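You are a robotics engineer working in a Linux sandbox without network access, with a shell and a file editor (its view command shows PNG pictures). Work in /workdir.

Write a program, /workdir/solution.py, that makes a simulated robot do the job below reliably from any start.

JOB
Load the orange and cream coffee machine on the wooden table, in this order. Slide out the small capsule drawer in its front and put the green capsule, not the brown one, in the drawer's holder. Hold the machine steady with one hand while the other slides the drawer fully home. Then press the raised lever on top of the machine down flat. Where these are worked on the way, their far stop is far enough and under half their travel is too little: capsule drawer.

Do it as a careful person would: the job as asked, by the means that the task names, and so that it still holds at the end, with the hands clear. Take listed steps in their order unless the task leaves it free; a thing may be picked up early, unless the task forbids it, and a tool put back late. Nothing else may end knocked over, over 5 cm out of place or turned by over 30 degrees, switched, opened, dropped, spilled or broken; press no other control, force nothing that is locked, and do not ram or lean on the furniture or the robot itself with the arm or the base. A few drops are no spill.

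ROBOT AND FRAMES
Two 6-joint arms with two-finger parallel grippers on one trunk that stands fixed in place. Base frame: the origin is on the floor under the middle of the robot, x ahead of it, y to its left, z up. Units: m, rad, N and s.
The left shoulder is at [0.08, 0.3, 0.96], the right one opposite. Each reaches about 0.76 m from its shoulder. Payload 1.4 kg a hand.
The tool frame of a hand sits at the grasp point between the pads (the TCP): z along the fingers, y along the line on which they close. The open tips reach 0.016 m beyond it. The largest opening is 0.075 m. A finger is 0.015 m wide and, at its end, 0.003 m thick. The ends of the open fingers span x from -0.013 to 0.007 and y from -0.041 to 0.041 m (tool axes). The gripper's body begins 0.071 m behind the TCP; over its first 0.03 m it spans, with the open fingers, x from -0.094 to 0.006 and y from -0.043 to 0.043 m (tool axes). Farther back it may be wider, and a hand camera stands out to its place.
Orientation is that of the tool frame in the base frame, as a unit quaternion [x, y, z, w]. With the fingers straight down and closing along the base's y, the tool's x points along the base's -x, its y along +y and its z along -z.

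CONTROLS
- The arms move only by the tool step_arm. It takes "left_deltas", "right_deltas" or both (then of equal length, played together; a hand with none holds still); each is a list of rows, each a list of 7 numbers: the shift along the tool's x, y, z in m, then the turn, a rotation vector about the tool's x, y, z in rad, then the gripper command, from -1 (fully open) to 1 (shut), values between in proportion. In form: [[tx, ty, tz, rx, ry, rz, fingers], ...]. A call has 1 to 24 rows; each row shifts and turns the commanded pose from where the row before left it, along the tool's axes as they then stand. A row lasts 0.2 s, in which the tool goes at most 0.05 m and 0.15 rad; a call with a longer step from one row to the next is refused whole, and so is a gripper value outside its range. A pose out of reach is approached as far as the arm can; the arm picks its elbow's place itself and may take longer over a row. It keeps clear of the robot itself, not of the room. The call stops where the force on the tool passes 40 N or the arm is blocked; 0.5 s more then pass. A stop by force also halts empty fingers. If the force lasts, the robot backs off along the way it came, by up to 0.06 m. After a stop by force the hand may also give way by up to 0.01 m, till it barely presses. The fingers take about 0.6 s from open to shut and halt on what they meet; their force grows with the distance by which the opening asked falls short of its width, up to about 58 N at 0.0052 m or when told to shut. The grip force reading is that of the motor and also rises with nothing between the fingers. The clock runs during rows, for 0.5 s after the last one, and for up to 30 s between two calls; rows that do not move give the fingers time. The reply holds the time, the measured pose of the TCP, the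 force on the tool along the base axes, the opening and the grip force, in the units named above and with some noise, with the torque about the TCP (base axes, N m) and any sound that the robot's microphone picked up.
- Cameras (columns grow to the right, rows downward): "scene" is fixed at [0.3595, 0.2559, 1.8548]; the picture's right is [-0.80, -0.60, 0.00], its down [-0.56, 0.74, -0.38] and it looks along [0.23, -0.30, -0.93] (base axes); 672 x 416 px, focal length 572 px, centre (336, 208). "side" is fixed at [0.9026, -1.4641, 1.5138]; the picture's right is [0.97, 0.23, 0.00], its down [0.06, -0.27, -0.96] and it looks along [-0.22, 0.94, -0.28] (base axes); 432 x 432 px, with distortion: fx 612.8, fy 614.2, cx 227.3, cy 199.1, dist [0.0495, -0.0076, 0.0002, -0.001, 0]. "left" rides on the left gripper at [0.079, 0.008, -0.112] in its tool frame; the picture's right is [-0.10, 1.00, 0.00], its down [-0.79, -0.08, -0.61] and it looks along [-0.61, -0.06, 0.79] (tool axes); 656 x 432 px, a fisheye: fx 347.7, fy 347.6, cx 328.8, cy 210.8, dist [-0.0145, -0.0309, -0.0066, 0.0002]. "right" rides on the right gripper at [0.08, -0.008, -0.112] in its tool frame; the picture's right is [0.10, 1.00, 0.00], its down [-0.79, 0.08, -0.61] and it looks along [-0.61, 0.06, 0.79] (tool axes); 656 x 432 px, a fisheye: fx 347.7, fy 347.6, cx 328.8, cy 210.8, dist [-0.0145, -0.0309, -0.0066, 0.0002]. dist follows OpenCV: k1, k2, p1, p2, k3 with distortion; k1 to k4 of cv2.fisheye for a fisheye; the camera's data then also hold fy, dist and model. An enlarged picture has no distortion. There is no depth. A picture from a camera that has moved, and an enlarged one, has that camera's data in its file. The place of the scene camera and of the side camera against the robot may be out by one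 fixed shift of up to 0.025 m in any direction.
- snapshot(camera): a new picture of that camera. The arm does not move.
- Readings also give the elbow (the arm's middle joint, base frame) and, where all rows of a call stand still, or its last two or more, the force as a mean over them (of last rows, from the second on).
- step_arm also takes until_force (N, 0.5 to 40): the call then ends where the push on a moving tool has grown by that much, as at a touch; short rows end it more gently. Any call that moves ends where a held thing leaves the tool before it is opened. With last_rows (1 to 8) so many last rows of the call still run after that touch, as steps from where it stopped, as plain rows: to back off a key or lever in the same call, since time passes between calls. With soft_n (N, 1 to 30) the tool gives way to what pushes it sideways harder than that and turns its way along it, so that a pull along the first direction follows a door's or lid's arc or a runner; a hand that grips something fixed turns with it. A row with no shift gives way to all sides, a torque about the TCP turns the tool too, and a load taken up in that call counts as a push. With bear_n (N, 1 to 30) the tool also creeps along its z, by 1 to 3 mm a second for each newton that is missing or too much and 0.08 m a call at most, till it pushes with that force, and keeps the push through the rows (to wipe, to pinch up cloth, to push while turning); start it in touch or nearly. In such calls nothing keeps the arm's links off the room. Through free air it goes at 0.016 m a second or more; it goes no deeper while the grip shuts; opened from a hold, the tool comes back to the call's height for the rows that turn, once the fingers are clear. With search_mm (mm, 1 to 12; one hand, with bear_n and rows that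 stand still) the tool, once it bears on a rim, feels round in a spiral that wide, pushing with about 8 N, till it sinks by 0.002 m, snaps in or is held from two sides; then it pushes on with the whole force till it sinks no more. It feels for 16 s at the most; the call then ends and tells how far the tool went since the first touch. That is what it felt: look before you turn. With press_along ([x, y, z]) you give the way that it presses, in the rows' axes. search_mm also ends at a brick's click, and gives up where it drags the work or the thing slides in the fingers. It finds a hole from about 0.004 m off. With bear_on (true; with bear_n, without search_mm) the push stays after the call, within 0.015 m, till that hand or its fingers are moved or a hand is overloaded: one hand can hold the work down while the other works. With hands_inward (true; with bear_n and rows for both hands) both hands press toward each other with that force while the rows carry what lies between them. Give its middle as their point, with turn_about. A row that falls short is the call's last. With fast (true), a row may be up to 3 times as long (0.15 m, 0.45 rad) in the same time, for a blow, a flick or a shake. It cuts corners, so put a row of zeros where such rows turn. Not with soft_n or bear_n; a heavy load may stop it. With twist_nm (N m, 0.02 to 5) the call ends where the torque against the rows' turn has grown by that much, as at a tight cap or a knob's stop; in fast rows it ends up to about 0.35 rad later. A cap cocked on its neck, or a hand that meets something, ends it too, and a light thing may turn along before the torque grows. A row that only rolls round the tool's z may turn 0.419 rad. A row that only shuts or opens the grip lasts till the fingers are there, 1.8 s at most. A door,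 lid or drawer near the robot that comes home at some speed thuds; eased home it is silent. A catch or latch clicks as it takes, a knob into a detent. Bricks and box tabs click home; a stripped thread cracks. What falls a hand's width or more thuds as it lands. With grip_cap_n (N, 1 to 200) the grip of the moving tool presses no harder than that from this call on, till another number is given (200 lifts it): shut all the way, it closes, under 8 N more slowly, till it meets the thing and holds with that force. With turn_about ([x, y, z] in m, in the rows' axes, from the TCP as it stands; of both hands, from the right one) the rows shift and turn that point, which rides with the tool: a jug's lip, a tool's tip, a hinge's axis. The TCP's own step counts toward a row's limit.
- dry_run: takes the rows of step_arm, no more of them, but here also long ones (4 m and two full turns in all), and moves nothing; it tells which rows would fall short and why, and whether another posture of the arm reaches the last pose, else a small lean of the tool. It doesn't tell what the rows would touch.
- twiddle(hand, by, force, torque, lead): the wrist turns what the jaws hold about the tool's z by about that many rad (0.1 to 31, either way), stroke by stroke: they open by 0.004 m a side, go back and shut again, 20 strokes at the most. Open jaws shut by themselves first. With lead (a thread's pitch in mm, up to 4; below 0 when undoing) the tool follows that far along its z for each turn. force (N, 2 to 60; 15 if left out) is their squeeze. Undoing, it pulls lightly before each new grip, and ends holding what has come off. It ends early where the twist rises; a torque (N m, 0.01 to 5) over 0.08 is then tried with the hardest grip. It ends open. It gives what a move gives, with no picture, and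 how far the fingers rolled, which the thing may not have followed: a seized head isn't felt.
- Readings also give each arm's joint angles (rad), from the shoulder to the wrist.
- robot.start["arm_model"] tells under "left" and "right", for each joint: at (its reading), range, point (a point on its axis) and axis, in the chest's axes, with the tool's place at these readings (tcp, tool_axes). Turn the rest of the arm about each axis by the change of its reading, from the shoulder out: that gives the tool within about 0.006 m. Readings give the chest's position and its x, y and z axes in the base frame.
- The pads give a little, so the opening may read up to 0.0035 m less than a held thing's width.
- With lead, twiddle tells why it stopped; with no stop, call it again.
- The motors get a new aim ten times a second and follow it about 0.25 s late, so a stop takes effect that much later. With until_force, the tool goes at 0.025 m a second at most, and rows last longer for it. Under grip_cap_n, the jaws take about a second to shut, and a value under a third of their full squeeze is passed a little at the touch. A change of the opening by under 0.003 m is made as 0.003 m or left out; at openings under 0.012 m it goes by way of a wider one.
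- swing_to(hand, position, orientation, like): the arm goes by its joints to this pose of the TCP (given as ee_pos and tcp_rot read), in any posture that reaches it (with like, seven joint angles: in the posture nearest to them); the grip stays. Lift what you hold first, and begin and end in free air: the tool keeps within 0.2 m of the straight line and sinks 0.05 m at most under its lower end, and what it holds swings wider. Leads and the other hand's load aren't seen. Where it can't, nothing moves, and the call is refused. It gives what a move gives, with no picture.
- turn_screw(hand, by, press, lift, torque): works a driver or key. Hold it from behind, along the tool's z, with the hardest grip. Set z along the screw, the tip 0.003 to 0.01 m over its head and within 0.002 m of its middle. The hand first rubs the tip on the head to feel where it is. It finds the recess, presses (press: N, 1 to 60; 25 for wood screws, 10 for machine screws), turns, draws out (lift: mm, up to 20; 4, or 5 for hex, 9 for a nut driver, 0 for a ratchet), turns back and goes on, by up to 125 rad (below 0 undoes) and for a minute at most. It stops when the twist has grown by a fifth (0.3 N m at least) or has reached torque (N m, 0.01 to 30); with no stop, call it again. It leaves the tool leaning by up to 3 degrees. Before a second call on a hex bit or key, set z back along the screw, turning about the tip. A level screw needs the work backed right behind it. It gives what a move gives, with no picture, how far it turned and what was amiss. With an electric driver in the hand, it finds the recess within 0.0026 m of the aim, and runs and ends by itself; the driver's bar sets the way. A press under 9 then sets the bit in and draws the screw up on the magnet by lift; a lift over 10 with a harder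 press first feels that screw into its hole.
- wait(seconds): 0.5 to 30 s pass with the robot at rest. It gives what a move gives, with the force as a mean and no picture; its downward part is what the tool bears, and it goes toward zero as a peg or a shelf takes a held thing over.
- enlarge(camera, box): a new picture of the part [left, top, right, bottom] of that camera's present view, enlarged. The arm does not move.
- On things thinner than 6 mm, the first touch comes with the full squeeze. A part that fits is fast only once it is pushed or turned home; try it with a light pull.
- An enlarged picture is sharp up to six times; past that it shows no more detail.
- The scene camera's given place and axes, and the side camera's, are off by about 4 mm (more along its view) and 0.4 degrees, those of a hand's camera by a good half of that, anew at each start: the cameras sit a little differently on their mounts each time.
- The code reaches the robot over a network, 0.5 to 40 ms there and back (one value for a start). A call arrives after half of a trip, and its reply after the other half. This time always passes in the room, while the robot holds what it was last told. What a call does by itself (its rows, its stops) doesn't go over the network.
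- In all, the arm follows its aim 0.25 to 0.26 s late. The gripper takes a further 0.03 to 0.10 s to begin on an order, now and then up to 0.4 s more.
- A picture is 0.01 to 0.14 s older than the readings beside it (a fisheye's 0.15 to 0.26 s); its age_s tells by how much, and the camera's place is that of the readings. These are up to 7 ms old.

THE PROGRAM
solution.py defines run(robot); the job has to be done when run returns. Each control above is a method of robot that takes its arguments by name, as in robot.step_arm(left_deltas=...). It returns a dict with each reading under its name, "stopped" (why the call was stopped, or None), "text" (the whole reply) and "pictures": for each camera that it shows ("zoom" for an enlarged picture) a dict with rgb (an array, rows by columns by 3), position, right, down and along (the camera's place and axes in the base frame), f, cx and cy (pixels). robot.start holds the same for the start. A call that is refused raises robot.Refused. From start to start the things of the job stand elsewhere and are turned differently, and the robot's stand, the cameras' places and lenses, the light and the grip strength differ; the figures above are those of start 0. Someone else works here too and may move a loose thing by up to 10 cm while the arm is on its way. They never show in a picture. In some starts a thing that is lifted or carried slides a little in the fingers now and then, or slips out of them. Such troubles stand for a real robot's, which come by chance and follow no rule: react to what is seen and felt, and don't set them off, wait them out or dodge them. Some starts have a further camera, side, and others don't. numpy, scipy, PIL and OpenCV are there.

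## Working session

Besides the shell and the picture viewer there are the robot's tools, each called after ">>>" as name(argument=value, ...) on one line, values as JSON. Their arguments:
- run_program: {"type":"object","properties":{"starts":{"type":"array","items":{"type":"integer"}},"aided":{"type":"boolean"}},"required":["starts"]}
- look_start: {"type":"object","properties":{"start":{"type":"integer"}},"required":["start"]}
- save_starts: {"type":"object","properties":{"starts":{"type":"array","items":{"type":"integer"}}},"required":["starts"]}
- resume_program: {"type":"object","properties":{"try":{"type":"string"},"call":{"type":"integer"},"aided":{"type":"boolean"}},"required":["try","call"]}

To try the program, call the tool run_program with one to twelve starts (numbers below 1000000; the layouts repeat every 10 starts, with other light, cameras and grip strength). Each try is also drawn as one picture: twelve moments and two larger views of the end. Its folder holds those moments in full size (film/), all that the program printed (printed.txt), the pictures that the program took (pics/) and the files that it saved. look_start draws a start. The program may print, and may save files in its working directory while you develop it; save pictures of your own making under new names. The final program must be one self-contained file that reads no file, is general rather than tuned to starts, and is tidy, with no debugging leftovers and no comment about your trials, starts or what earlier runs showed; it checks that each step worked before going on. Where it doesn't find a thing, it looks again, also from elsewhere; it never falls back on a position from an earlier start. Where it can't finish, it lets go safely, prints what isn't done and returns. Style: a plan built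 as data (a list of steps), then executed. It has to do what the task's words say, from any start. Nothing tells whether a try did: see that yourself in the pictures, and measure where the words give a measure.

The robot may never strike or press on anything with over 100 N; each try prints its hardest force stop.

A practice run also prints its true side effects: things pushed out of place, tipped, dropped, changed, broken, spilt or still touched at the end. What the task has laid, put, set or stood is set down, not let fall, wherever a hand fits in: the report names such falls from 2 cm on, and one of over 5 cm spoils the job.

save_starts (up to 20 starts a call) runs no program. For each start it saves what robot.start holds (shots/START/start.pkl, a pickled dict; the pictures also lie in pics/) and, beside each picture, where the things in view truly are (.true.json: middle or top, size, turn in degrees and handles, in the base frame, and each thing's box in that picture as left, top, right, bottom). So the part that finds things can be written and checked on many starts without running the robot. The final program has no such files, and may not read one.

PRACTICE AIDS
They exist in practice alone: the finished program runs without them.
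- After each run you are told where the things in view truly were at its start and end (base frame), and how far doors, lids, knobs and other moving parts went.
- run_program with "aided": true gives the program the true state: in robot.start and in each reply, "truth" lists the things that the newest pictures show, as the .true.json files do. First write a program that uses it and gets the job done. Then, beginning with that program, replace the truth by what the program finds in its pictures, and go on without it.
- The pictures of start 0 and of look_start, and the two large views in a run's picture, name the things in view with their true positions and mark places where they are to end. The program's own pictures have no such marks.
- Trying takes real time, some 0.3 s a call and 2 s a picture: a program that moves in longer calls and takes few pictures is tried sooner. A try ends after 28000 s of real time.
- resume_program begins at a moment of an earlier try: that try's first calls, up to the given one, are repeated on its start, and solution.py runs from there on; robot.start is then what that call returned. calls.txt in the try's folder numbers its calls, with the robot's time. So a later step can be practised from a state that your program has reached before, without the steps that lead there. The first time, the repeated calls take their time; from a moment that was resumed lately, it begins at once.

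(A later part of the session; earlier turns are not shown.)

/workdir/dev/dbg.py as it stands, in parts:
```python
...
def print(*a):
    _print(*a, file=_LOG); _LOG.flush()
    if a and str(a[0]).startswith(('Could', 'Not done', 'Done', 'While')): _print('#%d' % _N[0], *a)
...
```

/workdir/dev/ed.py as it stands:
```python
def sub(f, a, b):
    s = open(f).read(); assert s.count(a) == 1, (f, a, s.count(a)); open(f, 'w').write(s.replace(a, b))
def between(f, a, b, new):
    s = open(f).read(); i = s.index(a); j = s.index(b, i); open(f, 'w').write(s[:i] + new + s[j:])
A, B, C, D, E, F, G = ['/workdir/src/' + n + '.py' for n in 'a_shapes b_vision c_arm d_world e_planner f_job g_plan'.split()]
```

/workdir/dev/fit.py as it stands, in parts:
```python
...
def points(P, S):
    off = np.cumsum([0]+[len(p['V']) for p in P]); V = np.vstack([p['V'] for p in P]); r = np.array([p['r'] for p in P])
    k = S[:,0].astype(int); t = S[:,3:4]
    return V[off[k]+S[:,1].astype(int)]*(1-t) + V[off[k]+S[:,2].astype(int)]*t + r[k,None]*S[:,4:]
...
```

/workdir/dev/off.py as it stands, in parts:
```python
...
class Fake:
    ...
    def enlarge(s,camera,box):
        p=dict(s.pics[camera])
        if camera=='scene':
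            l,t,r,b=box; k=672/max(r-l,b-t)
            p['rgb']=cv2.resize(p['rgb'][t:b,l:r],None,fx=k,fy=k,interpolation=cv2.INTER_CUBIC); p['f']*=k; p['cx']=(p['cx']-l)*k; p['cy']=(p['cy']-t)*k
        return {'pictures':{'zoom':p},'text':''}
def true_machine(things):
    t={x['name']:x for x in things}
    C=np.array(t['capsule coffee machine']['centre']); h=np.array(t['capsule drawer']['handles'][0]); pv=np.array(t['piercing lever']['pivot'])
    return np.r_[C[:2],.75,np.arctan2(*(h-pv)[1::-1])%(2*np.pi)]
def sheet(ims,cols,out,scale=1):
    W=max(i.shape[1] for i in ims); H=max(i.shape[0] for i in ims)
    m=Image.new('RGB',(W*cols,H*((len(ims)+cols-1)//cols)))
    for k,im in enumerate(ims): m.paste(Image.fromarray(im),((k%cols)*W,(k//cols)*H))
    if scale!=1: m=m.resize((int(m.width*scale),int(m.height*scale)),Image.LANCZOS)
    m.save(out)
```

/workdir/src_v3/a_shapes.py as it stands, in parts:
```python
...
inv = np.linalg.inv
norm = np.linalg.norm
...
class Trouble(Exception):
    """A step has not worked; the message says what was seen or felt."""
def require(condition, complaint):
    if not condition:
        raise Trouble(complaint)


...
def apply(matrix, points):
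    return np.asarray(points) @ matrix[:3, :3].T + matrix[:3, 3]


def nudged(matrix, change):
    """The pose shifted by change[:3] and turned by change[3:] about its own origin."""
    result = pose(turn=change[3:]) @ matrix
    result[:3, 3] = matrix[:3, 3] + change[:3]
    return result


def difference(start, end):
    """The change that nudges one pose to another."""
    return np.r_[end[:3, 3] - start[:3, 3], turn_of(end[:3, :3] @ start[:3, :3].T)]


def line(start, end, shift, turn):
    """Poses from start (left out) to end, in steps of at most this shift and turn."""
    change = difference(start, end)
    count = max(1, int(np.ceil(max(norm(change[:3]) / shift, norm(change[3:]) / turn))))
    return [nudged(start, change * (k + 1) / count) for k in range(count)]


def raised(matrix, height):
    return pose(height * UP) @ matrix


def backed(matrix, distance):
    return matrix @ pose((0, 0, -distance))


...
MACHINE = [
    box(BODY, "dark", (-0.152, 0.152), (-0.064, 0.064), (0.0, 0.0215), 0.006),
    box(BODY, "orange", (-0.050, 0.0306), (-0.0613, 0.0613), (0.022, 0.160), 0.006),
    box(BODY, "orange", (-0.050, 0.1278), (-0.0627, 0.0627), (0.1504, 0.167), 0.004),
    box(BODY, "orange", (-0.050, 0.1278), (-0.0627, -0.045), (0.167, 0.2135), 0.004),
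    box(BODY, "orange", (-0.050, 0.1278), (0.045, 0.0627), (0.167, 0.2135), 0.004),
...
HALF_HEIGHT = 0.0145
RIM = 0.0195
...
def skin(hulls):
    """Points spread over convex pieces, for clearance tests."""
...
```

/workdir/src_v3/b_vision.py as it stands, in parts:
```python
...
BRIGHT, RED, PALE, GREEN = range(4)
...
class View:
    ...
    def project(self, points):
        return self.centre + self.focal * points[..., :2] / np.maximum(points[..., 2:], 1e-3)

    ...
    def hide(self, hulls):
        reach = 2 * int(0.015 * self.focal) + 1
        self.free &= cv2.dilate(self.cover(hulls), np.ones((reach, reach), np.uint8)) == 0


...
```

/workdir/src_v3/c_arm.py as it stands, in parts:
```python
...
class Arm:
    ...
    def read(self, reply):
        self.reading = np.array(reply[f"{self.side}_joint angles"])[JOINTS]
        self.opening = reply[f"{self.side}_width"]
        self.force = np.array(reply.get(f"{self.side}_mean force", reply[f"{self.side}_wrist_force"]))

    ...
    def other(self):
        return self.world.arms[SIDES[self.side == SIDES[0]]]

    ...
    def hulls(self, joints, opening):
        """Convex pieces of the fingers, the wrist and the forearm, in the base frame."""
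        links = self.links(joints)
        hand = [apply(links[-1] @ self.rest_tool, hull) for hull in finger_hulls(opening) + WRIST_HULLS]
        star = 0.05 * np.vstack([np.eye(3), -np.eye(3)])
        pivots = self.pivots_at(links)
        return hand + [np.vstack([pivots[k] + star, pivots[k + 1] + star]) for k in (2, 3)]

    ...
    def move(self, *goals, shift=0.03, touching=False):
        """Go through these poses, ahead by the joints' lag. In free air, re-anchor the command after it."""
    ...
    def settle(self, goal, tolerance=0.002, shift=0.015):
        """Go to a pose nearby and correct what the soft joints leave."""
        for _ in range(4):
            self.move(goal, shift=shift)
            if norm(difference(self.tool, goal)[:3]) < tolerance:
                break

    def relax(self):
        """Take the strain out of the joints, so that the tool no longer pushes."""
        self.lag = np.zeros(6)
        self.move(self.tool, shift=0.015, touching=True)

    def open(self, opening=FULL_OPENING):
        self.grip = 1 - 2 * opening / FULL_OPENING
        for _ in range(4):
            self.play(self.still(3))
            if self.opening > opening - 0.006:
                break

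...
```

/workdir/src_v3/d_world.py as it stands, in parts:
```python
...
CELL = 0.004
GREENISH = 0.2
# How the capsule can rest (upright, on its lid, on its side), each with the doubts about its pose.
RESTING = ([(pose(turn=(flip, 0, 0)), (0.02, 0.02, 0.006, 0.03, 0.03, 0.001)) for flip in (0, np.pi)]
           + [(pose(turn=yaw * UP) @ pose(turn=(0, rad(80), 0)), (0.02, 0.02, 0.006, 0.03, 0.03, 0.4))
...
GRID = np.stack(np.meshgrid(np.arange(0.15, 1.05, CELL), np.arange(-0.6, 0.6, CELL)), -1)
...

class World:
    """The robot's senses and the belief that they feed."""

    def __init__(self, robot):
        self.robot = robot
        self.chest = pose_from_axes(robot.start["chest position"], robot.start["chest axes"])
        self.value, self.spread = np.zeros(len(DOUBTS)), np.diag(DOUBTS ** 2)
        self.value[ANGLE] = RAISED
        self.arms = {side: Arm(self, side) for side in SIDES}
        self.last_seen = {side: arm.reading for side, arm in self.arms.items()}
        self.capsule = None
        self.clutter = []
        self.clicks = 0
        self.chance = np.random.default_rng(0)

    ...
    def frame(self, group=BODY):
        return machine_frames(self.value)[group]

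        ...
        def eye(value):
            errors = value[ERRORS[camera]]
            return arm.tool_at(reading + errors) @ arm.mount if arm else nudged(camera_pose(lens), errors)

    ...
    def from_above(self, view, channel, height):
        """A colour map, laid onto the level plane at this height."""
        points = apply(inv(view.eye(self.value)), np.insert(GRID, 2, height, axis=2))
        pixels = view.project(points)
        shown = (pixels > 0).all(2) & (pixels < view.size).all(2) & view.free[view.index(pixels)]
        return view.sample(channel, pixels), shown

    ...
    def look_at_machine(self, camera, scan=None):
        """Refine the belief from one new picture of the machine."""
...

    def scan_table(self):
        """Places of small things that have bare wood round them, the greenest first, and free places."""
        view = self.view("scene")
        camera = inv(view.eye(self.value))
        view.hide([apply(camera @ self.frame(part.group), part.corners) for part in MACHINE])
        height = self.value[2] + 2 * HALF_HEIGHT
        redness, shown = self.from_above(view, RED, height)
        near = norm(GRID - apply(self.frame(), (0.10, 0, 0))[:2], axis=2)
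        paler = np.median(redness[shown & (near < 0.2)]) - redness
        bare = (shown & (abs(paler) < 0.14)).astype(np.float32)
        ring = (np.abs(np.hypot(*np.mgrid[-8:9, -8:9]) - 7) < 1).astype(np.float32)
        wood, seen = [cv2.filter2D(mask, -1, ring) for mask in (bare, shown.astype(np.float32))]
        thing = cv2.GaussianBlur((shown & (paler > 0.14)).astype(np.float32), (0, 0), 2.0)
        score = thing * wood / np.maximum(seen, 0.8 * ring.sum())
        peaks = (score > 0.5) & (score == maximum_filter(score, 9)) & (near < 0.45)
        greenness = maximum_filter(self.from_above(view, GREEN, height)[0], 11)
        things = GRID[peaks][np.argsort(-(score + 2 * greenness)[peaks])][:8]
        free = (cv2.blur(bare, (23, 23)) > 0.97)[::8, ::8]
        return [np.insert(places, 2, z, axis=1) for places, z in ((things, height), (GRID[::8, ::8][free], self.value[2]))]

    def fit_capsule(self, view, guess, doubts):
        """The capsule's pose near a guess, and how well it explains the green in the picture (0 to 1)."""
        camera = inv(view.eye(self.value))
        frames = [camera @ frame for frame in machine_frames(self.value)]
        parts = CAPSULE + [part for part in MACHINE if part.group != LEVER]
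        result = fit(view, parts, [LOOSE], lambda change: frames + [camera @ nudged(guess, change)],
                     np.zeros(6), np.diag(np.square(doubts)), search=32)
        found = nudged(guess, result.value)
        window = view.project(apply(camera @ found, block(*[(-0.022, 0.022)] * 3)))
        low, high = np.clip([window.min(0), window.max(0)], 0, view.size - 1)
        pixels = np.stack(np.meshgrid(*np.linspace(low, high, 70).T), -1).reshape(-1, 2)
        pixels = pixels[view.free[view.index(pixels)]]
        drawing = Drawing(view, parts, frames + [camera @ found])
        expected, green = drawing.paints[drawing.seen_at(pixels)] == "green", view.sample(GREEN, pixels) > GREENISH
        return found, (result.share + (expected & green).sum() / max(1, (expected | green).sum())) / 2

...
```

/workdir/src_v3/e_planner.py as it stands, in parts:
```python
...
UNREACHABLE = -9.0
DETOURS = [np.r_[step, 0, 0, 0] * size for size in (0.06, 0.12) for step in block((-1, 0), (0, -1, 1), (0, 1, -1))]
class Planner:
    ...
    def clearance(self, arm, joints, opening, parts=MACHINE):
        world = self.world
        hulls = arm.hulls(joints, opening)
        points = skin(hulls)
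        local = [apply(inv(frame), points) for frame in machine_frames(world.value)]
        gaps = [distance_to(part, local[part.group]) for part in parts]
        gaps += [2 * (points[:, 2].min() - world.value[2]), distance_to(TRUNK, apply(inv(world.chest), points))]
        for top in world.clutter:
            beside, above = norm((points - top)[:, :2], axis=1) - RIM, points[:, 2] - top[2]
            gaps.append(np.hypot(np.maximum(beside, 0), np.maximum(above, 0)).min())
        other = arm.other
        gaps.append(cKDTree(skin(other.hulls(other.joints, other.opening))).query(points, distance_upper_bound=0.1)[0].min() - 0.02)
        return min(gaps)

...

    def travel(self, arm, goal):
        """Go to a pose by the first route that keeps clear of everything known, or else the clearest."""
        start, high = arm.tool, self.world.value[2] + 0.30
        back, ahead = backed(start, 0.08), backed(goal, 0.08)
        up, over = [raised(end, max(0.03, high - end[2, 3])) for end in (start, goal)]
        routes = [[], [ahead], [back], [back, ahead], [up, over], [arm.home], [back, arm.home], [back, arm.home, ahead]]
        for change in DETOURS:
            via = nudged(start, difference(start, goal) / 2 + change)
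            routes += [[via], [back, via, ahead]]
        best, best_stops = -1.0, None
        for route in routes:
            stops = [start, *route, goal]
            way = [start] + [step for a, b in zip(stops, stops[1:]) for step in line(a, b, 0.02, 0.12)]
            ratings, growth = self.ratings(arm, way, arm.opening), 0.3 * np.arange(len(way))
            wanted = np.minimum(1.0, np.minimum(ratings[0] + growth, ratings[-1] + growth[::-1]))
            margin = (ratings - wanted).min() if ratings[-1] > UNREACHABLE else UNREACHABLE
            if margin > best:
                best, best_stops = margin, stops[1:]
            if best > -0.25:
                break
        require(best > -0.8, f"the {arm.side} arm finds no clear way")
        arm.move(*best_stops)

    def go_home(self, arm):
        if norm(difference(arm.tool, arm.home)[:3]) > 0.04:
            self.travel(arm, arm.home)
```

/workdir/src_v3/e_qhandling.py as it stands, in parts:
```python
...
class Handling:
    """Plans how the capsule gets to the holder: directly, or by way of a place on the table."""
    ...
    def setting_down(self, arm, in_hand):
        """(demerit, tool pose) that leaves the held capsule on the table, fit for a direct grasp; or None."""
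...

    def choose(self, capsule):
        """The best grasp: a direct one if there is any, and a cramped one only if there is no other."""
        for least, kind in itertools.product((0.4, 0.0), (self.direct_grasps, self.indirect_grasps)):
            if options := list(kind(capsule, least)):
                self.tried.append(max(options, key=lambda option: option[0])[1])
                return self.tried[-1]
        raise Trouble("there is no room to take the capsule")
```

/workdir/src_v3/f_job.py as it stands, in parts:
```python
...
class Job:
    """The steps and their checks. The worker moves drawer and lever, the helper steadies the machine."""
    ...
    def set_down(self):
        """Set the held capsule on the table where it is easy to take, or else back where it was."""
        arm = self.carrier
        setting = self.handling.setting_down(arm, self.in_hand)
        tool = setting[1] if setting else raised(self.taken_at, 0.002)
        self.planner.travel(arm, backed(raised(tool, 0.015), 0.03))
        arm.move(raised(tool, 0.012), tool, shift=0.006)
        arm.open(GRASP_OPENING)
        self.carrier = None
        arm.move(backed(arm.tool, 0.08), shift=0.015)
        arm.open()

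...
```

View /workdir/runs/023_start132/film.png

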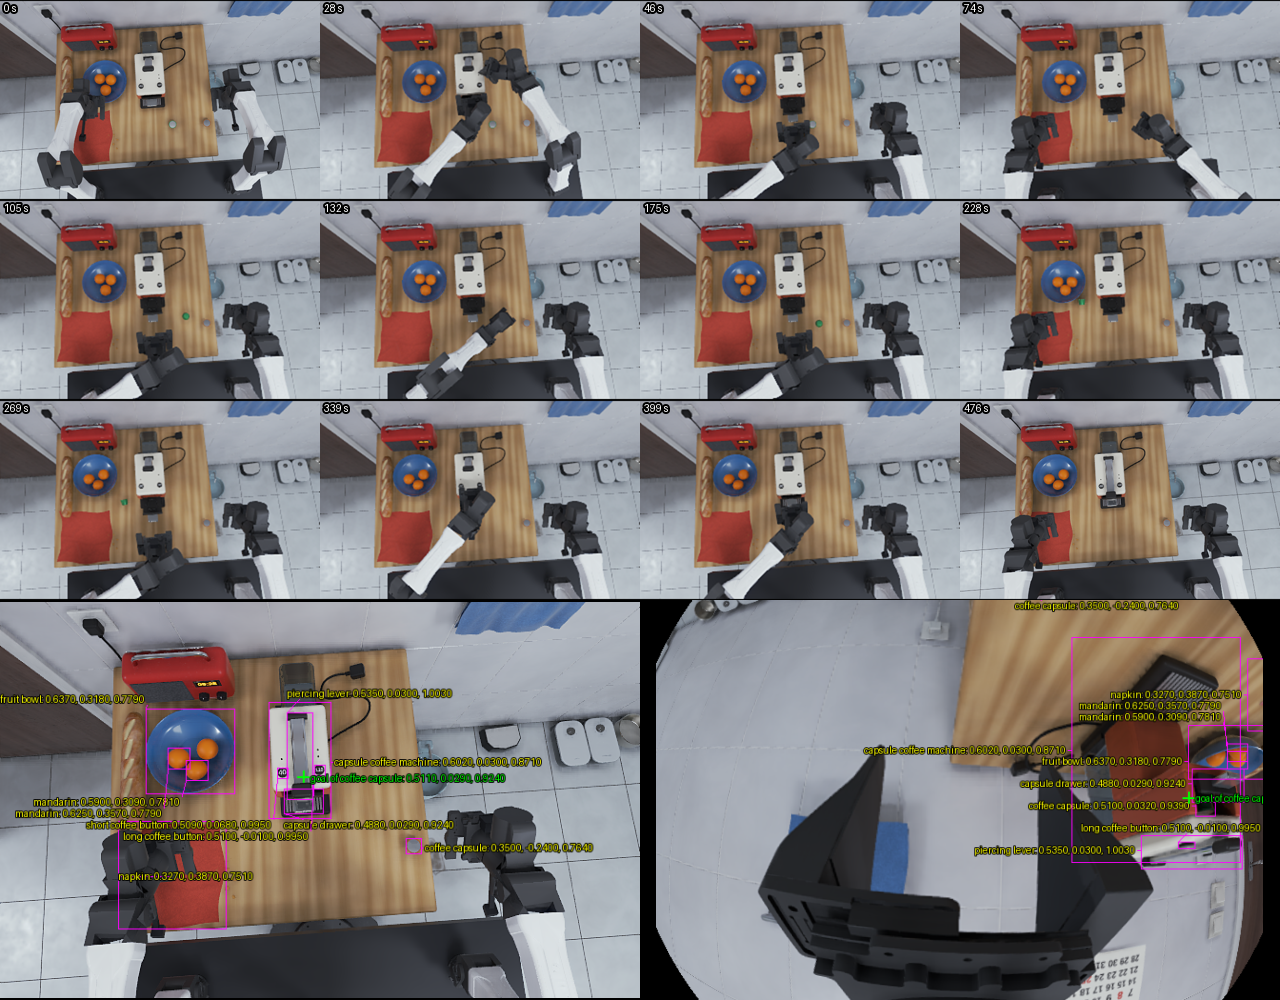

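```bash
cd /workdir; sed -n '/dropped on purpose/,$p' runs/023_start121/log.txt | grep -v "machine fit\|machine REfit\|^> clear\|^> overview\|pic scene$" | cut -c1-200 | sed -n 12,110p; grep -h "grasp \|capsule overlap" runs/023_start143/log.txt runs/023_start154/log.txt | grep -B1 "grasp " | cut -c1-170
```

```text
> find_capsule
     capsule overlap 0.79 (next 0.47) xyz [ 0.336 -0.024  0.77 ] uvz [317.  -63.3  13.1] axis [-0.001  0.    -1.   ]
> take_capsule
     grasp right heading 60 (0) tilt 45 lean -135 cpu 8 clutter [[0.88, -0.12, 0.79], [0.39, -0.23, 0.79]]
> survey right
  #73 t101.0 r n9  uvz [316.   -1.7 256.7] F(uvz) [ 3.7  2.1 -1.8] w 0.0748  
  #74 pic right
  #75 t103.7 r n3  uvz [315.7  -6.  263.5] F(uvz) [ 2.1  1.7 -1.2] w 0.0570  
  #76 t105.8 r n8  uvz [366.8 -25.7  81.2] F(uvz) [ 0.3 -1.3  1.9] w 0.0570  
  #77 pic right
     capsule overlap 0.83 (next 0.51) xyz [ 0.342 -0.02   0.763] uvz [310.8 -68.4  11. ] axis [ 0.003  0.002 -1.   ]
  #78 t107.6 r n3  uvz [340.8 -42.9  57.4] F(uvz) [1.5 1.1 3.1] w 0.0570  
  #79 pic right
     capsule overlap 0.77 (next 0.52) xyz [ 0.339 -0.019  0.767] uvz [313.  -70.2  14.7] axis [ 0.001 -0.003 -1.   ]
  #80 t109.1 r n2  uvz [335.4 -52.1  46. ] F(uvz) [3.  1.7 1.6] w 0.0570  
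  #81 pic right
     capsule overlap 0.75 (next 0.48) xyz [ 0.339 -0.021  0.769] uvz [313.4 -69.   16.9] axis [ 0.006  0.    -1.   ]
  #82 t111.5 r n5  uvz [315.9 -67.5  27. ] F(uvz) [2.2 1.6 1.3] w 0.0570  
  #83 t112.4 r n2  uvz [321.8 -63.2  22.8] F(uvz) [-1.2 -1.4 -0.5] w 0.0570  
  #84 t113.5 r n3  uvz [314.5 -66.2  30. ] F(uvz) [-0.1 -0.8 -1.5] w 0.0570  
  #85 t114.7 r n3  uvz [318.4 -65.8  26.1] F(uvz) [ 0.9 -0.5  2.4] w 0.0570  
     settled [-0.5  0.3  0.2]
  #86 t116.8 r n2 {'grip_cap_n': 12} uvz [319.8 -66.3  24.9] F(uvz) [0.7 0.  1.8] w 0.0375  
  #87 t117.7 r n2 {'grip_cap_n': 12} uvz [319.8 -66.3  24.9] F(uvz) [1.  0.6 1.2] w 0.0375  
  #88 t120.2 r n10  uvz [345.9 -45.1  76. ] F(uvz) [-2.8 -1.4 -2.6] w 0.0375  
  #89 pic right C=[0.33,-0.056,0.82]/180
     capsule overlap 0.74 (next 0.58) xyz [ 0.322 -0.05   0.824] uvz [340.2 -48.4  71.4] axis [-0.004 -0.007 -1.   ]
     in hand [-1.3 -1.   7.9] [ 0.708 -0.001  0.706]
> set_down
  #90 t124.2 r n14  uvz [392.9 -58.3  74.3] F(uvz) [3.6 2.5 0.9] w 0.0375  
  #91 t128.6 r n12  uvz [393.8 -36.5  36.5] F(uvz) [ 0.1 -0.  -0.4] w 0.0049 stopped in row 12 (right hand): the held thing left the tool; the comm 
!! set_down the right arm stopped in row 12 (right hand): the held thing left the tool; the commanded pose is now the measured one
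!! take_capsule the right arm stopped in row 12 (right hand): the held thing left the tool; the commanded pose is now the measured one
Could not pick up the green capsule: the right arm stopped in row 12 (right hand): the held thing left the tool; the commanded pose is now the measured one.
> let_go
  #92 t129.6 r n2 {'grip_cap_n': 12} uvz [393.8 -36.5  36.5] F(uvz) [-0.  -0.4 -0.3] w 0.0000  
  #93 t130.5 r n2 {'grip_cap_n': 12} uvz [393.8 -36.5  36.5] F(uvz) [ 0.1 -0.2 -0.2] w 0.0000  
  #94 t131.4 r n2  uvz [393.8 -36.5  36.5] F(uvz) [ 0.2 -0.3 -0.1] w 0.0000  
  #95 t132.9 r n3  uvz [395.7 -37.1  37.3] F(uvz) [0.8 0.3 0.7] w 0.0751  
  #96 t134.1 r n3  uvz [392.3 -60.8  68.8] F(uvz) [-1.  -0.1 -2.4] w 0.0751  
  #97 t135.0 l n2  uvz [ 184.3 -362.1  251.6] F(uvz) [ 1.1 -0.4 -0.7] w 0.0751  
  #98 t139.2 r n18  uvz [408.9 194.3 244.3] F(uvz) [-2.5  0.5  0.4] w 0.0751  
> find_machine
> release_machine
> find_capsule
     capsule overlap 0.77 (next 0.48) xyz [ 0.291 -0.123  0.767] uvz [396.   11.7  13.4] axis [-0.  0. -1.]
> take_capsule
     grasp right heading 67 (0) tilt 45 lean -135 cpu 9 clutter [[0.88, -0.12, 0.78], [0.39, -0.24, 0.78]]
> survey right
  #105 t152.5 r n9  uvz [314.    1.3 257.1] F(uvz) [ 3.2  1.8 -2.2] w 0.0751  
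  #106 pic right
  #107 t155.1 r n3  uvz [313.2  -1.4 259.6] F(uvz) [ 1.7  1.2 -1.5] w 0.0572  
  #108 t160.0 r n20  uvz [437.7  53.8  81.3] F(uvz) [ 0.5 -0.9  2. ] w 0.0572  
  #109 pic right
     capsule overlap 0.53 (next 0.52) xyz [ 0.286 -0.146  0.767] uvz [409.1  28.9  14.5] axis [ 0.586 -0.792  0.172]
     grasp right heading -20 (148) tilt 0 lean 80 cpu 0 clutter [[0.88, -0.12, 0.78], [0.39, -0.24, 0.78]]
  #110 t163.7 r n12  uvz [411.5  27.5 106. ] F(uvz) [3.2 1.6 0.9] w 0.0572  
  #111 pic right
     capsule overlap 0.90 (next 0.49) xyz [ 0.294 -0.129  0.765] uvz [396.1  15.4  12.6] axis [ 0.004 -0.006 -1.   ]
     grasp right heading 96 (0) tilt 45 lean -135 cpu 2 clutter [[0.88, -0.12, 0.78], [0.39, -0.24, 0.78]]
  #112 t168.9 r n9  uvz [412.6  76.2  77.5] F(uvz) [-0.1  0.1  1.8] w 0.0572  
  #113 pic right
     capsule overlap 0.83 (next 0.55) xyz [ 0.287 -0.115  0.762] uvz [397.5   0.1   9.5] axis [ 0.005  0.002 -1.   ]
  #114 t170.6 r n3  uvz [410.3  39.3  52.1] F(uvz) [-1.3  1.1  0.4] w 0.0572  
  #115 pic right
     capsule overlap 0.78 (next 0.57) xyz [ 0.289 -0.117  0.765] uvz [395.9   3.5  11.9] axis [ 0.013  0.006 -1.   ]
  #116 t172.2 r n2  uvz [401.9  28.   43.4] F(uvz) [-0.6  2.1  1.7] w 0.0572  
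  #117 pic right
     capsule overlap 0.75 (next 0.55) xyz [ 0.289 -0.118  0.766] uvz [396.2   3.9  13.4] axis [ 0.016  0.006 -1.   ]
  #118 t174.3 r n4  uvz [396.9  10.1  24.7] F(uvz) [-0.2  1.1  1.9] w 0.0572  
  #119 t175.2 r n2  uvz [397.1   9.5  23.6] F(uvz) [ 1.7 -0.1  2.5] w 0.0572  
     settled [ 0.5 -0.2 -0.8]
  #120 t177.8 r n2 {'grip_cap_n': 12} uvz [398.4   8.9  21.9] F(uvz) [1.1 0.6 1.2] w 0.0356  
  #121 t178.7 r n2 {'grip_cap_n': 12} uvz [398.4   8.9  21.9] F(uvz) [ 0.   0.8 -0. ] w 0.0356  
  #122 t181.0 r n9  uvz [407.9  43.6  73.2] F(uvz) [ 0.6 -1.3 -2.3] w 0.0356  
  #123 pic right C=[0.303,-0.164,0.818]/180
     capsule overlap 0.71 (next 0.61) xyz [ 0.293 -0.151  0.818] uvz [405.2  36.1  65. ] axis [ 0.016  0.067 -0.998]
     in hand [ 0.1 -0.6 11.5] [ 0.75  -0.002  0.661]
> set_down
  #124 t184.9 r n13  uvz [332.6  64.7  72.4] F(uvz) [4.3 2.7 1.3] w 0.0351  
  #125 t187.8 r n12  uvz [339.3  82.5  40. ] F(uvz) [ 1.1 -0.8  4.4] w 0.0335  
  #126 t189.2 r n3  uvz [340.   82.2  37.1] F(uvz) [ 0.8 -0.2  2.8] w 0.0575  
  #127 t191.1 r n7  uvz [324.8  36.9  94.6] F(uvz) [ 0.8 -0.5 -1.2] w 0.0575  
  #128 t192.4 r n3  uvz [324.9  36.2  94.6] F(uvz) [-1.1  0.2 -1.3] w 0.0745  
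> find_capsule
  #129 t197.0 r n18  uvz [410.  193.5 245.5] F(uvz) [-0.5 -0.8  0. ] w 0.0745  
  #130 pic scene s=0.0621 C=[0.371,-0.181,0.766]/78
     capsule overlap 0.60 (next 0.53) xyz [ 0.362 -0.176  0.766] uvz [349.9  84.8  13.8] axis [0.305 0.936 0.173]
     grasp right heading 0 (-86) tilt 0 lean 80 cpu 1 clutter [[0.88, -0.12, 0.78], [0.39, -0.24, 0.78]]
> survey right
  #132 t201.1 r n9  uvz [314.5   2.4 259.3] F(uvz) [-0.3  0.6  0.5] w 0.0745  
  #133 pic right
  #134 t204.3 r n3  uvz [312.4   3.  260.3] F(uvz) [ 2.4  1.5 -1.7] w 0.0597  
  #135 t208.4 r n17  uvz [347.1  88.1 108.9] F(uvz) [-0.8 -0.3  1.4] w 0.0597  
  #136 pic right
     capsule overlap 0.67 (next 0.59) xyz [ 0.362 -0.178  0.766] uvz [351.1  87.7  13. ] axis [0.311 0.933 0.178]
  #137 t210.2 r n3  uvz [357.3  90.7  68.9] F(uvz) [ 0.2 -0.9  1.4] w 0.0597  
  #138 pic right
     capsule overlap 0.68 (next 0.57) xyz [ 0.362 -0.179  0.763] uvz [350.7  88.9  10.4] axis [0.346 0.921 0.177]
     capsule overlap 0.90 (next 0.33) xyz [0.451 0.053 0.766] uvz [260.8 -45.9  15.1] axis [0.003 0.001 1.   ]
     grasp left heading -32 (0) tilt 45 lean 45 cpu 1 clutter [[0.81, -0.3, 0.78], [0.4, -0.02, 0.78], [0.4, -0.02, 0.78]]
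--
     capsule overlap 0.91 (next 0.34) xyz [0.455 0.202 0.764] uvz [ 270.4 -195.    15.3] axis [0.001 0.002 1.   ]
     grasp left heading -14 (0) tilt 45 lean 45 cpu 1 clutter [[0.81, -0.3, 0.78], [0.4, -0.02, 0.78]]
--
     capsule overlap 0.89 (next 0.45) xyz [ 0.4   -0.142  0.77 ] uvz [224.7 -59.8  13.8] axis [ 0.002 -0.002  1.   ]
     grasp right heading -35 (0) tilt 45 lean 45 cpu 1 clutter [[0.89, -0.16, 0.79]]
--
     capsule overlap 0.61 (next 0.28) xyz [ 0.345 -0.273  0.769] uvz [348.6  10.8  11.8] axis [0.004 0.003 1.   ]
     grasp right heading 50 (0) tilt 45 lean 45 cpu 1 clutter [[0.89, -0.16, 0.79]]
```

```bash
cd /workdir; cat dev/t8.py dev/off.py; ls shots | tr '\n' ' '
```

```text
exec(open('/workdir/dev/off.py').read())
import multiprocessing as mp
def one(st):
    R=Fake(st); j=Job(R); w=j.world; w.value[:4]=true_machine(R.things); w.value[SLIDE]=0.070
    for a in w.arms.values(): a.reading=a.solve(a.home,a.rest)
    w.value[SLIDE]=0; w.look_at_machine('scene'); things,free=w.scan_table(); w.value[SLIDE]=0.070
    caps=[np.array(t['centre']) for t in R.things if t['name']=='coffee capsule']
    green=min(caps,key=lambda c:-c[1]); w.clutter=[p for p in things if norm((p-green)[:2])>0.04]
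    poses=[j.at_tab(),j.at_knob(RAISED),j.at_knob(0)]; reach={a:j.planner.reach(a,poses) for a in w.arms.values()}
    arms=sorted(reach,key=reach.get)[::-1]
    H=Handling(w,j.planner,arms,free); rng=np.random.default_rng(st); out=[]
    for k in range(int(sys.argv[1])):
        while True:
            u,v=rng.uniform(0.17,0.36),rng.uniform(-0.2,0.2); p=apply(w.frame(),(u,v,0.016))
            if p[0]>0.29 and all(norm((p-c)[:2])>0.045 for c in w.clutter): break
        kind='ULLD'[k%4]; ang={'U':0,'L':LYING,'D':np.pi}[kind]
        c=pose(p,rng.uniform(0,6.28)*UP)@pose(turn=(0,ang,0)); t=time.process_time(); H.tried.clear()
        try:
            g=H.choose(c); res='d' if H.seating(g.arm,H.held(c,g))[0]>0.3 else 'i'
            if H.rate(c,g)<=0.4: res=res.upper()
        except Trouble: res='X'
        out.append((st,kind,res,u,v,np.degrees(wrapped(facing(c)-w.heading)),time.process_time()-t,len(H.places)))
    return out
if __name__=='__main__':
    res=sum(mp.Pool().map(one,range(10)),[]); pickle.dump(res,open('/tmp/t8.pkl','wb'))
    for kind in 'ULD': print(kind,Counter(r[2] for r in res if r[1]==kind),'cpu mean %.1f max %.1f'%(np.mean([r[6] for r in res if r[1]==kind]),max(r[6] for r in res if r[1]==kind)))
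    print('places',{r[0]:r[7] for r in res})
    print(' '.join('%d%s(%d,%d%s)'%(r[0],r[1],100*r[3],100*r[4],',%d'%r[5] if r[1]=='L' else '') for r in res if r[2]=='X'))
import sys, pickle, json, time, glob
import numpy as np, cv2
from PIL import Image
src=''.join(open(f).read() for f in sorted(glob.glob('/workdir/src/[a-z]_*.py')))
exec(compile(src,'solution','exec'))
np.set_printoptions(precision=3,suppress=True,linewidth=200)
class Fake:
    Refused=KeyError
    def __init__(s,st):
        s.start=pickle.load(open(f'/workdir/shots/{st}/start.pkl','rb')); s.pics=dict(s.start['pictures'])
        s.things=json.load(open(f'/workdir/shots/{st}/pics/000_scene.true.json'))['things']
    def enlarge(s,camera,box):
        p=dict(s.pics[camera])
        if camera=='scene':
            l,t,r,b=box; k=672/max(r-l,b-t)
            p['rgb']=cv2.resize(p['rgb'][t:b,l:r],None,fx=k,fy=k,interpolation=cv2.INTER_CUBIC); p['f']*=k; p['cx']=(p['cx']-l)*k; p['cy']=(p['cy']-t)*k
        return {'pictures':{'zoom':p},'text':''}
def true_machine(things):
    t={x['name']:x for x in things}
    C=np.array(t['capsule coffee machine']['centre']); h=np.array(t['capsule drawer']['handles'][0]); pv=np.array(t['piercing lever']['pivot'])
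    return np.r_[C[:2],.75,np.arctan2(*(h-pv)[1::-1])%(2*np.pi)]
def sheet(ims,cols,out,scale=1):
    W=max(i.shape[1] for i in ims); H=max(i.shape[0] for i in ims)
    m=Image.new('RGB',(W*cols,H*((len(ims)+cols-1)//cols)))
    for k,im in enumerate(ims): m.paste(Image.fromarray(im),((k%cols)*W,(k//cols)*H))
    if scale!=1: m=m.resize((int(m.width*scale),int(m.height*scale)),Image.LANCZOS)
    m.save(out)
0 1 10 11 12 13 14 15 16 17 18 19 2 3 4 5 6 7 8 9 
```

```bash
cd /workdir; python3 - <<'E'
exec(open('dev/ed.py').read())
Q='/workdir/src/e_qhandling.py'
between(D,'    def scan_table(self):','    def fit_capsule(','''    def scan_table(self):
        """Map the table round the machine. Gives the small things on it, the greenest first, and free places."""
        view = self.view("scene")
        camera = inv(view.eye(self.value))
        view.hide([apply(camera @ self.frame(part.group), part.corners) for part in MACHINE])
        height = self.value[2] + 2 * HALF_HEIGHT
        redness, shown = self.from_above(view, RED, height)
        near = norm(GRID - apply(self.frame(), (0.10, 0, 0))[:2], axis=2)
        paler = np.median(redness[shown & (near < 0.2)]) - redness
        bare = (shown & (abs(paler) < 0.14)).astype(np.float32)
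        self.beside_bulk = distance_from_bulk(bare * (near < 0.4), shown & (bare == 0))

        ring = (np.abs(np.hypot(*np.mgrid[-8:9, -8:9]) - 7) < 1).astype(np.float32)
        wood, seen = [cv2.filter2D(mask, -1, ring) for mask in (bare, shown.astype(np.float32))]
        thing = cv2.GaussianBlur((shown & (paler > 0.14)).astype(np.float32), (0, 0), 2.0)
        score = thing * wood / np.maximum(seen, 0.8 * ring.sum())
        peaks = (score > 0.5) & (score == maximum_filter(score, 9)) & (near < 0.45)
        greenness = maximum_filter(self.from_above(view, GREEN, height)[0], 11)
        things = GRID[peaks][np.argsort(-(score + 2 * greenness)[peaks])][:8]
        free = GRID[::8, ::8][(cv2.blur(bare, (23, 23)) > 0.97)[::8, ::8]]
        return np.insert(things, 2, height, axis=1), np.insert(free, 2, self.value[2], axis=1)

    def gap_to_clutter(self, points):
        """How near these points come to the other things on the table."""
        gaps = [1.0]
        for top in self.clutter:
            beside, above = norm((points - top)[:, :2], axis=1) - RIM, points[:, 2] - top[2]
            gaps.append(np.hypot(np.maximum(beside, 0), np.maximum(above, 0)).min())
        if self.beside_bulk is not None:
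            column, row = ((points[:, :2] - GRID[0, 0]) / CELL).T
            beside = map_coordinates(self.beside_bulk, [row, column], order=0, mode="nearest")
            gaps.append(np.hypot(beside, np.maximum(points[:, 2] - self.value[2] - BULK_HEIGHT, 0)).min())
        return min(gaps)

''')
sub(D,'''class World:
''','''def distance_from_bulk(bare, covered):
    """For each cell of GRID, the distance from anything bulky within the outline of the bare table top."""
    def broad(mask, width):
        disc = cv2.getStructuringElement(cv2.MORPH_ELLIPSE, (int(width / CELL),) * 2)
        return cv2.morphologyEx(mask.astype(np.uint8), cv2.MORPH_OPEN, disc)

    table, cells = np.zeros(bare.shape, np.uint8), cv2.findNonZero(broad(bare, 0.045))
    if cells is not None:
        cv2.fillConvexPoly(table, cv2.convexHull(cells), 1)
    return CELL * cv2.distanceTransform(1 - broad(table & covered, 0.06), cv2.DIST_L2, 5)


class World:
''')
sub(D,'''        self.clutter = []
''','''        self.clutter, self.beside_bulk = [], None   # the tops of small things, and a map of large ones
''')
sub(D,'''GREENISH = 0.2
''','''GREENISH = 0.2
BULK_HEIGHT = 0.07   # allowed for large things on the table
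''')
between(E,'''        for top in world.clutter:''','''        return min(gaps)''','''        other = cKDTree(skin(arm.other.hulls(arm.other.joints, arm.other.opening)))
        gaps += [world.gap_to_clutter(points), other.query(points, distance_upper_bound=0.1)[0].min() - 0.02]
''')
between(E,'''    def travel(self, arm, goal):''','''    def go_home''','''    def route(self, arm, start, goal):
        """The stops of the first route that keeps clear of everything known, else of the clearest; or None."""
        high = self.world.value[2] + 0.30
        back, ahead = backed(start, 0.08), backed(goal, 0.08)
        up, over = [raised(end, max(0.03, high - end[2, 3])) for end in (start, goal)]
        routes = [[], [ahead], [back], [back, ahead], [up, over], [arm.home], [back, arm.home], [back, arm.home, ahead]]
        for change in DETOURS:
            via = nudged(start, difference(start, goal) / 2 + change)
            routes += [[via], [back, via, ahead]]
        best, best_stops = -0.8, None
        for route in routes:
            stops = [start, *route, goal]
            way = [start] + [step for a, b in zip(stops, stops[1:]) for step in line(a, b, 0.02, 0.12)]
            ratings, growth = self.ratings(arm, way, arm.opening), 0.3 * np.arange(len(way))
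            wanted = np.minimum(1.0, np.minimum(ratings[0] + growth, ratings[-1] + growth[::-1]))
            margin = (ratings - wanted).min() if ratings[-1] > UNREACHABLE else UNREACHABLE
            if margin > best:
                best, best_stops = margin, stops[1:]
            if best > -0.25:
                break
        return best_stops

    def way_to(self, arm, goal):
        """The stops on the way to a pose, if need be by the arm's home; or None."""
        if direct := self.route(arm, arm.tool, goal):
            return direct
        there = self.route(arm, arm.tool, arm.home)
        onward = there and self.route(arm, arm.home, goal)
        return onward and there + onward

    def travel(self, arm, goal):
        stops = self.way_to(arm, goal)
        require(stops, f"the {arm.side} arm finds no clear way")
        arm.move(*stops)

''')
between(Q,'''    def choose(self, capsule):''','''        raise Trouble("there is no room''','''    def choose(self, capsule):
        """The best grasp: a direct one if there is any, and a cramped one only if there is no other."""
        if self.world.gap_to_clutter(capsule[None, :3, 3]) < RIM:
            self.world.beside_bulk = None   # the capsule shows on top of what seemed bulky, so that is flat
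        for least, kind in itertools.product((0.4, 0.0), (self.direct_grasps, self.indirect_grasps)):
            if options := list(kind(capsule, least)):
                self.tried.append(max(options, key=lambda option: option[0])[1])
                return self.tried[-1]
''')
between(F,'''        setting = self.handling.setting_down(arm, self.in_hand)''','''        arm.move(raised(tool, 0.012), tool''','''        setting, tool = self.handling.setting_down(arm, self.in_hand), raised(self.taken_at, 0.002)
        if setting and self.planner.way_to(arm, backed(raised(setting[1], 0.015), 0.03)):
            tool = setting[1]
        self.planner.travel(arm, backed(raised(tool, 0.015), 0.03))
''')
between(C,'''        for _ in range(4):
            self.move(goal, shift=shift)''','''    def relax''','''        for _ in range(4):
            self.move(goal, shift=shift)
            miss = norm(difference(self.tool, goal)[:3])
            require(miss < 0.016, f"the {self.side} hand is held up {miss:.3f} m from its place")
            if miss < tolerance:
                break

''')
E
cat > dev/t9.py <<'E'
exec(open('/workdir/dev/off.py').read())
ims=[]
for st in range(10):
    R=Fake(st); j=Job(R); w=j.world; w.value[:4]=true_machine(R.things)
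    w.look_at_machine('scene'); things,free=w.scan_table()
    v=w.view('scene'); rgb=R.enlarge('scene',[0,0,672,416])['pictures']['zoom']['rgb']
    px=v.project(apply(inv(v.eye(w.value)),np.insert(GRID,2,0.779,axis=2))).astype(np.float32)
    im=cv2.remap(rgb,px[...,0],px[...,1],cv2.INTER_LINEAR); m=w.beside_bulk==0
    im[m]=(im[m]*0.5+[127,0,127]).astype(np.uint8)
    H=Handling(w,j.planner,list(w.arms.values()),free)
    for p in things: cv2.circle(im,tuple(int(x) for x in (p[:2]-GRID[0,0])/CELL),6,(0,255,0),1)
    for p in H.places: cv2.circle(im,tuple(int(x) for x in (p[:2]-GRID[0,0])/CELL),2,(0,0,255),-1)
    ims.append(np.ascontiguousarray(im.transpose(1,0,2)[::-1,::-1]))
sheet(ims,4,'/workdir/view/a.png')
E
python3 dev/t9.py
```

```text
(no output)
```

View /workdir/view/a.png

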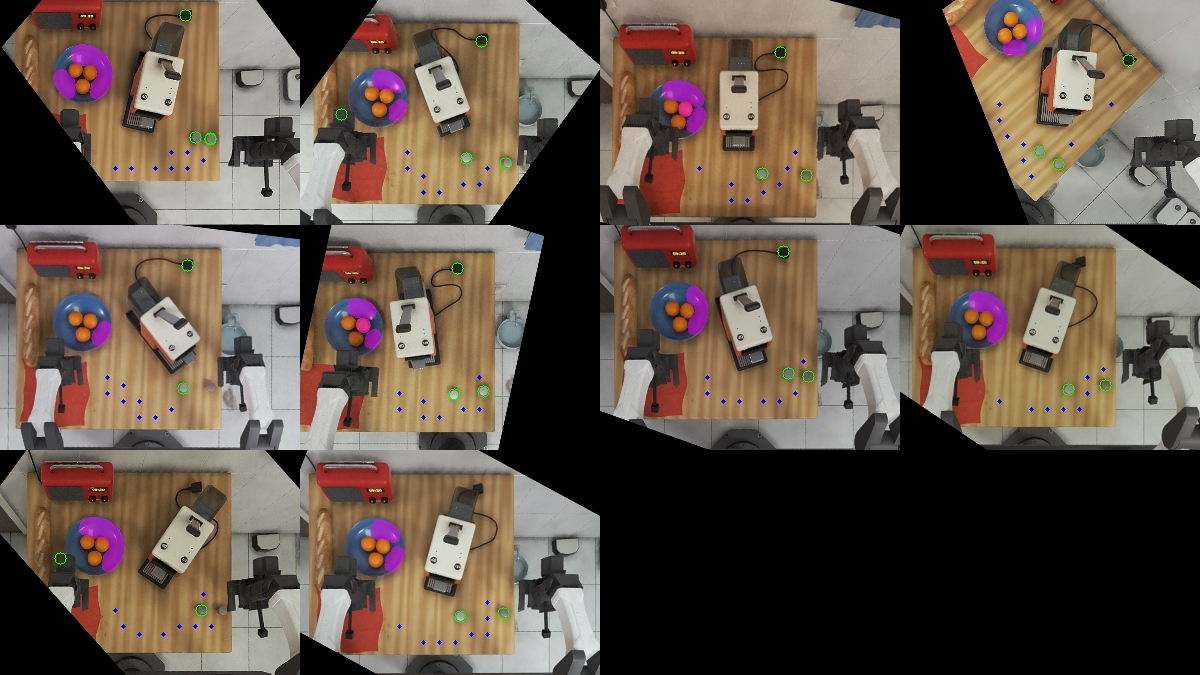

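```bash
cd /workdir; python3 - <<'E'
exec(open('dev/ed.py').read())
between(D,'def distance_from_bulk','class World:','''def broad(mask, width):
    """The parts of a mask on GRID that are at least so wide."""
    disc = cv2.getStructuringElement(cv2.MORPH_ELLIPSE, (int(width / CELL),) * 2)
    return cv2.morphologyEx(mask.astype(np.uint8), cv2.MORPH_OPEN, disc)


def distance_from_bulk(bare, shown):
    """For each cell of GRID, the distance from anything bulky within the outline of the bare table top."""
    wood, table = broad(bare, 0.03), np.zeros(bare.shape, np.uint8)
    if wood.any():
        cv2.fillConvexPoly(table, cv2.convexHull(cv2.findNonZero(wood)), 1)
    return CELL * cv2.distanceTransform(1 - broad((table > wood) & shown, 0.06), cv2.DIST_L2, 5)


''')
sub(D,"distance_from_bulk(bare * (near < 0.4), shown & (bare == 0))","distance_from_bulk(bare * (near < 0.55), shown)")
E
python3 dev/t9.py
```

```text
(no output)
```

View /workdir/view/a.png

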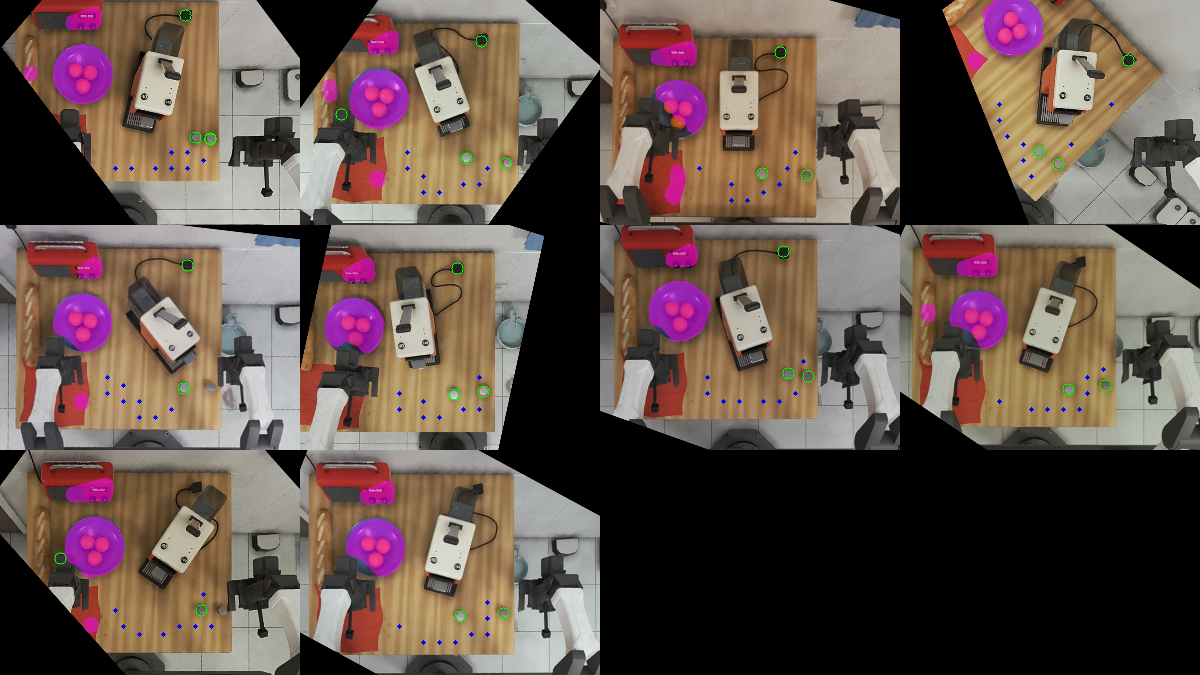

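```bash
cd /workdir; for d in runs/018* runs/019* runs/020* runs/021* runs/023*; do echo -n "$d "; grep -m1 "grasp " $d/log.txt | sed 's/.*grasp//' | cut -c1-150; done
cat > dev/t10.py <<'E'
exec(open('/workdir/dev/off.py').read())
ims=[]
for st in range(20):
    R=Fake(st); j=Job(R); w=j.world; w.value[:4]=true_machine(R.things)
    w.look_at_machine('scene'); things,free=w.scan_table()
    caps=sorted([np.array(t['centre']) for t in R.things if t['name']=='coffee capsule'],key=lambda c:c[1]); b=caps[0]
    v=w.view('scene'); rgb=R.enlarge('scene',[0,0,672,416])['pictures']['zoom']['rgb']
    px=v.project(apply(inv(v.eye(w.value)),np.insert(GRID,2,0.779,axis=2))).astype(np.float32)
    im=cv2.remap(rgb,px[...,0],px[...,1],cv2.INTER_LINEAR)
    red,shown=w.from_above(v,RED,0.779); pale=w.from_above(v,PALE,0.779)[0]; near=norm(GRID-apply(w.frame(),(0.10,0,0))[:2],axis=2)
    paler=np.median(red[shown&(near<0.2)])-red; p2=pale-np.median(pale[shown&(near<0.2)])
    c,r=((b[:2]-GRID[0,0])/CELL).round().astype(int); s=np.s_[r-15:r+15,c-15:c+15]
    g=lambda m,k:np.repeat(np.clip(128+m[s]*k,0,255).astype(np.uint8)[...,None],3,2)
    t=np.vstack([im[s]*(0.5+0.5*shown[s][...,None]),g(paler,400),g(p2,150)]).astype(np.uint8)
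    ims.append(cv2.resize(t,None,fx=3,fy=3,interpolation=cv2.INTER_NEAREST))
    print(st,'found' if min(norm((things-b)[:,:2],axis=1))<0.02 else 'MISSED','paler %.2f pale %.2f'%(paler[r-2:r+3,c-2:c+3].mean(),p2[r-2:r+3,c-2:c+3].mean()),end='; ')
sheet(ims,10,'/workdir/view/a.png')
E
python3 dev/t10.py
```

```text
runs/018_start0  left heading -62 tilt 45 clutter [[0.99, -0.13, 0.78], [0.5, -0.24, 0.78]]
runs/018_start21  right heading 34 tilt 45 clutter [[0.88, -0.12, 0.79]]
runs/018_start46  right heading 49 tilt 45 clutter [[0.94, -0.14, 0.79], [0.45, -0.24, 0.79]]
runs/018_start52  right heading 53 tilt 45 clutter [[0.84, -0.14, 0.79], [0.35, -0.24, 0.79]]
runs/018_start64  right heading -36 tilt 45 clutter [[0.9, -0.16, 0.78], [0.41, -0.25, 0.78]]
runs/018_start79  left heading -33 tilt 35 clutter [[0.4, -0.24, 0.78]]
runs/019_start108  left heading -57 tilt 45 clutter [[0.39, -0.3, 0.78], [0.84, 0.29, 0.78], [0.55, 0.16, 0.78]]
runs/019_start115  left heading -45 tilt 45 clutter [[0.4, -0.14, 0.78], [0.89, -0.04, 0.78], [0.69, -0.21, 0.78]]
runs/019_start21  right heading 34 tilt 45 clutter [[0.88, -0.12, 0.79]]
runs/019_start79  right heading 51 tilt 45 clutter [[0.4, -0.24, 0.79]]
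runs/019_start83  left heading -33 tilt 45 clutter [[0.81, -0.31, 0.78], [0.4, -0.02, 0.78]]
runs/019_start97  left heading -52 tilt 45 clutter [[0.39, -0.24, 0.78], [0.89, -0.15, 0.78]]
runs/020_start121  right heading 34 tilt 45 clutter [[0.87, -0.12, 0.78], [0.39, -0.24, 0.78]]
runs/020_start132  right heading 54 tilt 45 clutter [[0.83, -0.14, 0.78], [0.35, -0.24, 0.78]]
runs/020_start143  left heading -32 tilt 45 clutter [[0.81, -0.3, 0.78], [0.4, -0.02, 0.78], [0.4, -0.02, 0.78]]
runs/020_start154  right heading -35 tilt 45 clutter [[0.89, -0.16, 0.78]]
runs/021_start0  left heading -62 (0) tilt 45 lean 45 cpu 1 clutter [[0.99, -0.13, 0.78], [0.5, -0.23, 0.78]]
runs/021_start165  left heading -45 (0) tilt 45 lean 45 cpu 1 clutter [[0.89, -0.04, 0.78], [0.4, -0.14, 0.78]]
runs/021_start176  right heading -12 (0) tilt 45 lean 45 cpu 1 clutter [[0.93, -0.16, 0.78], [0.44, -0.25, 0.78]]
runs/021_start187  left heading -52 (0) tilt 45 lean 45 cpu 1 clutter [[0.38, -0.24, 0.78], [0.88, -0.14, 0.78]]
runs/021_start198  left heading -56 (0) tilt 45 lean 45 cpu 1 clutter [[0.4, -0.29, 0.78]]
runs/021_start3  left heading -34 (0) tilt 45 lean 45 cpu 1 clutter [[0.81, -0.31, 0.78], [0.39, -0.03, 0.78]]
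runs/023_start121  right heading 34 (0) tilt 45 lean 45 cpu 1 clutter [[0.88, -0.13, 0.78], [0.39, -0.24, 0.78]]
runs/023_start132  right heading 54 (0) tilt 45 lean 45 cpu 1 clutter [[0.83, -0.14, 0.78], [0.35, -0.24, 0.78]]
runs/023_start143  left heading -32 (0) tilt 45 lean 45 cpu 1 clutter [[0.81, -0.3, 0.78], [0.4, -0.02, 0.78], [0.4, -0.02, 0.78]]
runs/023_start154  right heading -35 (0) tilt 45 lean 45 cpu 1 clutter [[0.89, -0.16, 0.79]]
0 found paler 0.20 pale 0.55; 1 found paler 0.26 pale 0.74; 2 found paler 0.13 pale 0.37; 3 found paler 0.07 pale 0.34; 4 MISSED paler 0.22 pale 0.61; 5 found paler 0.07 pale 0.31; 6 found paler 0.20 pale 0.49; 7 found paler 0.03 pale 0.22; 8 MISSED paler 0.19 pale 0.54; 9 MISSED paler 0.01 pale 0.11; 10 found paler 0.04 pale 0.10; 11 MISSED paler 0.11 pale 0.47; 12 found paler 0.06 pale 0.24; 13 found paler -0.01 pale 0.06; 14 MISSED paler 0.01 pale 0.10; 15 MISSED paler 0.06 pale 0.13; 16 MISSED paler 0.08 pale 0.30; 17 found paler 0.00 pale 0.06; 18 MISSED paler 0.17 pale 0.52; 19 found paler 0.17 pale 0.37; 
```

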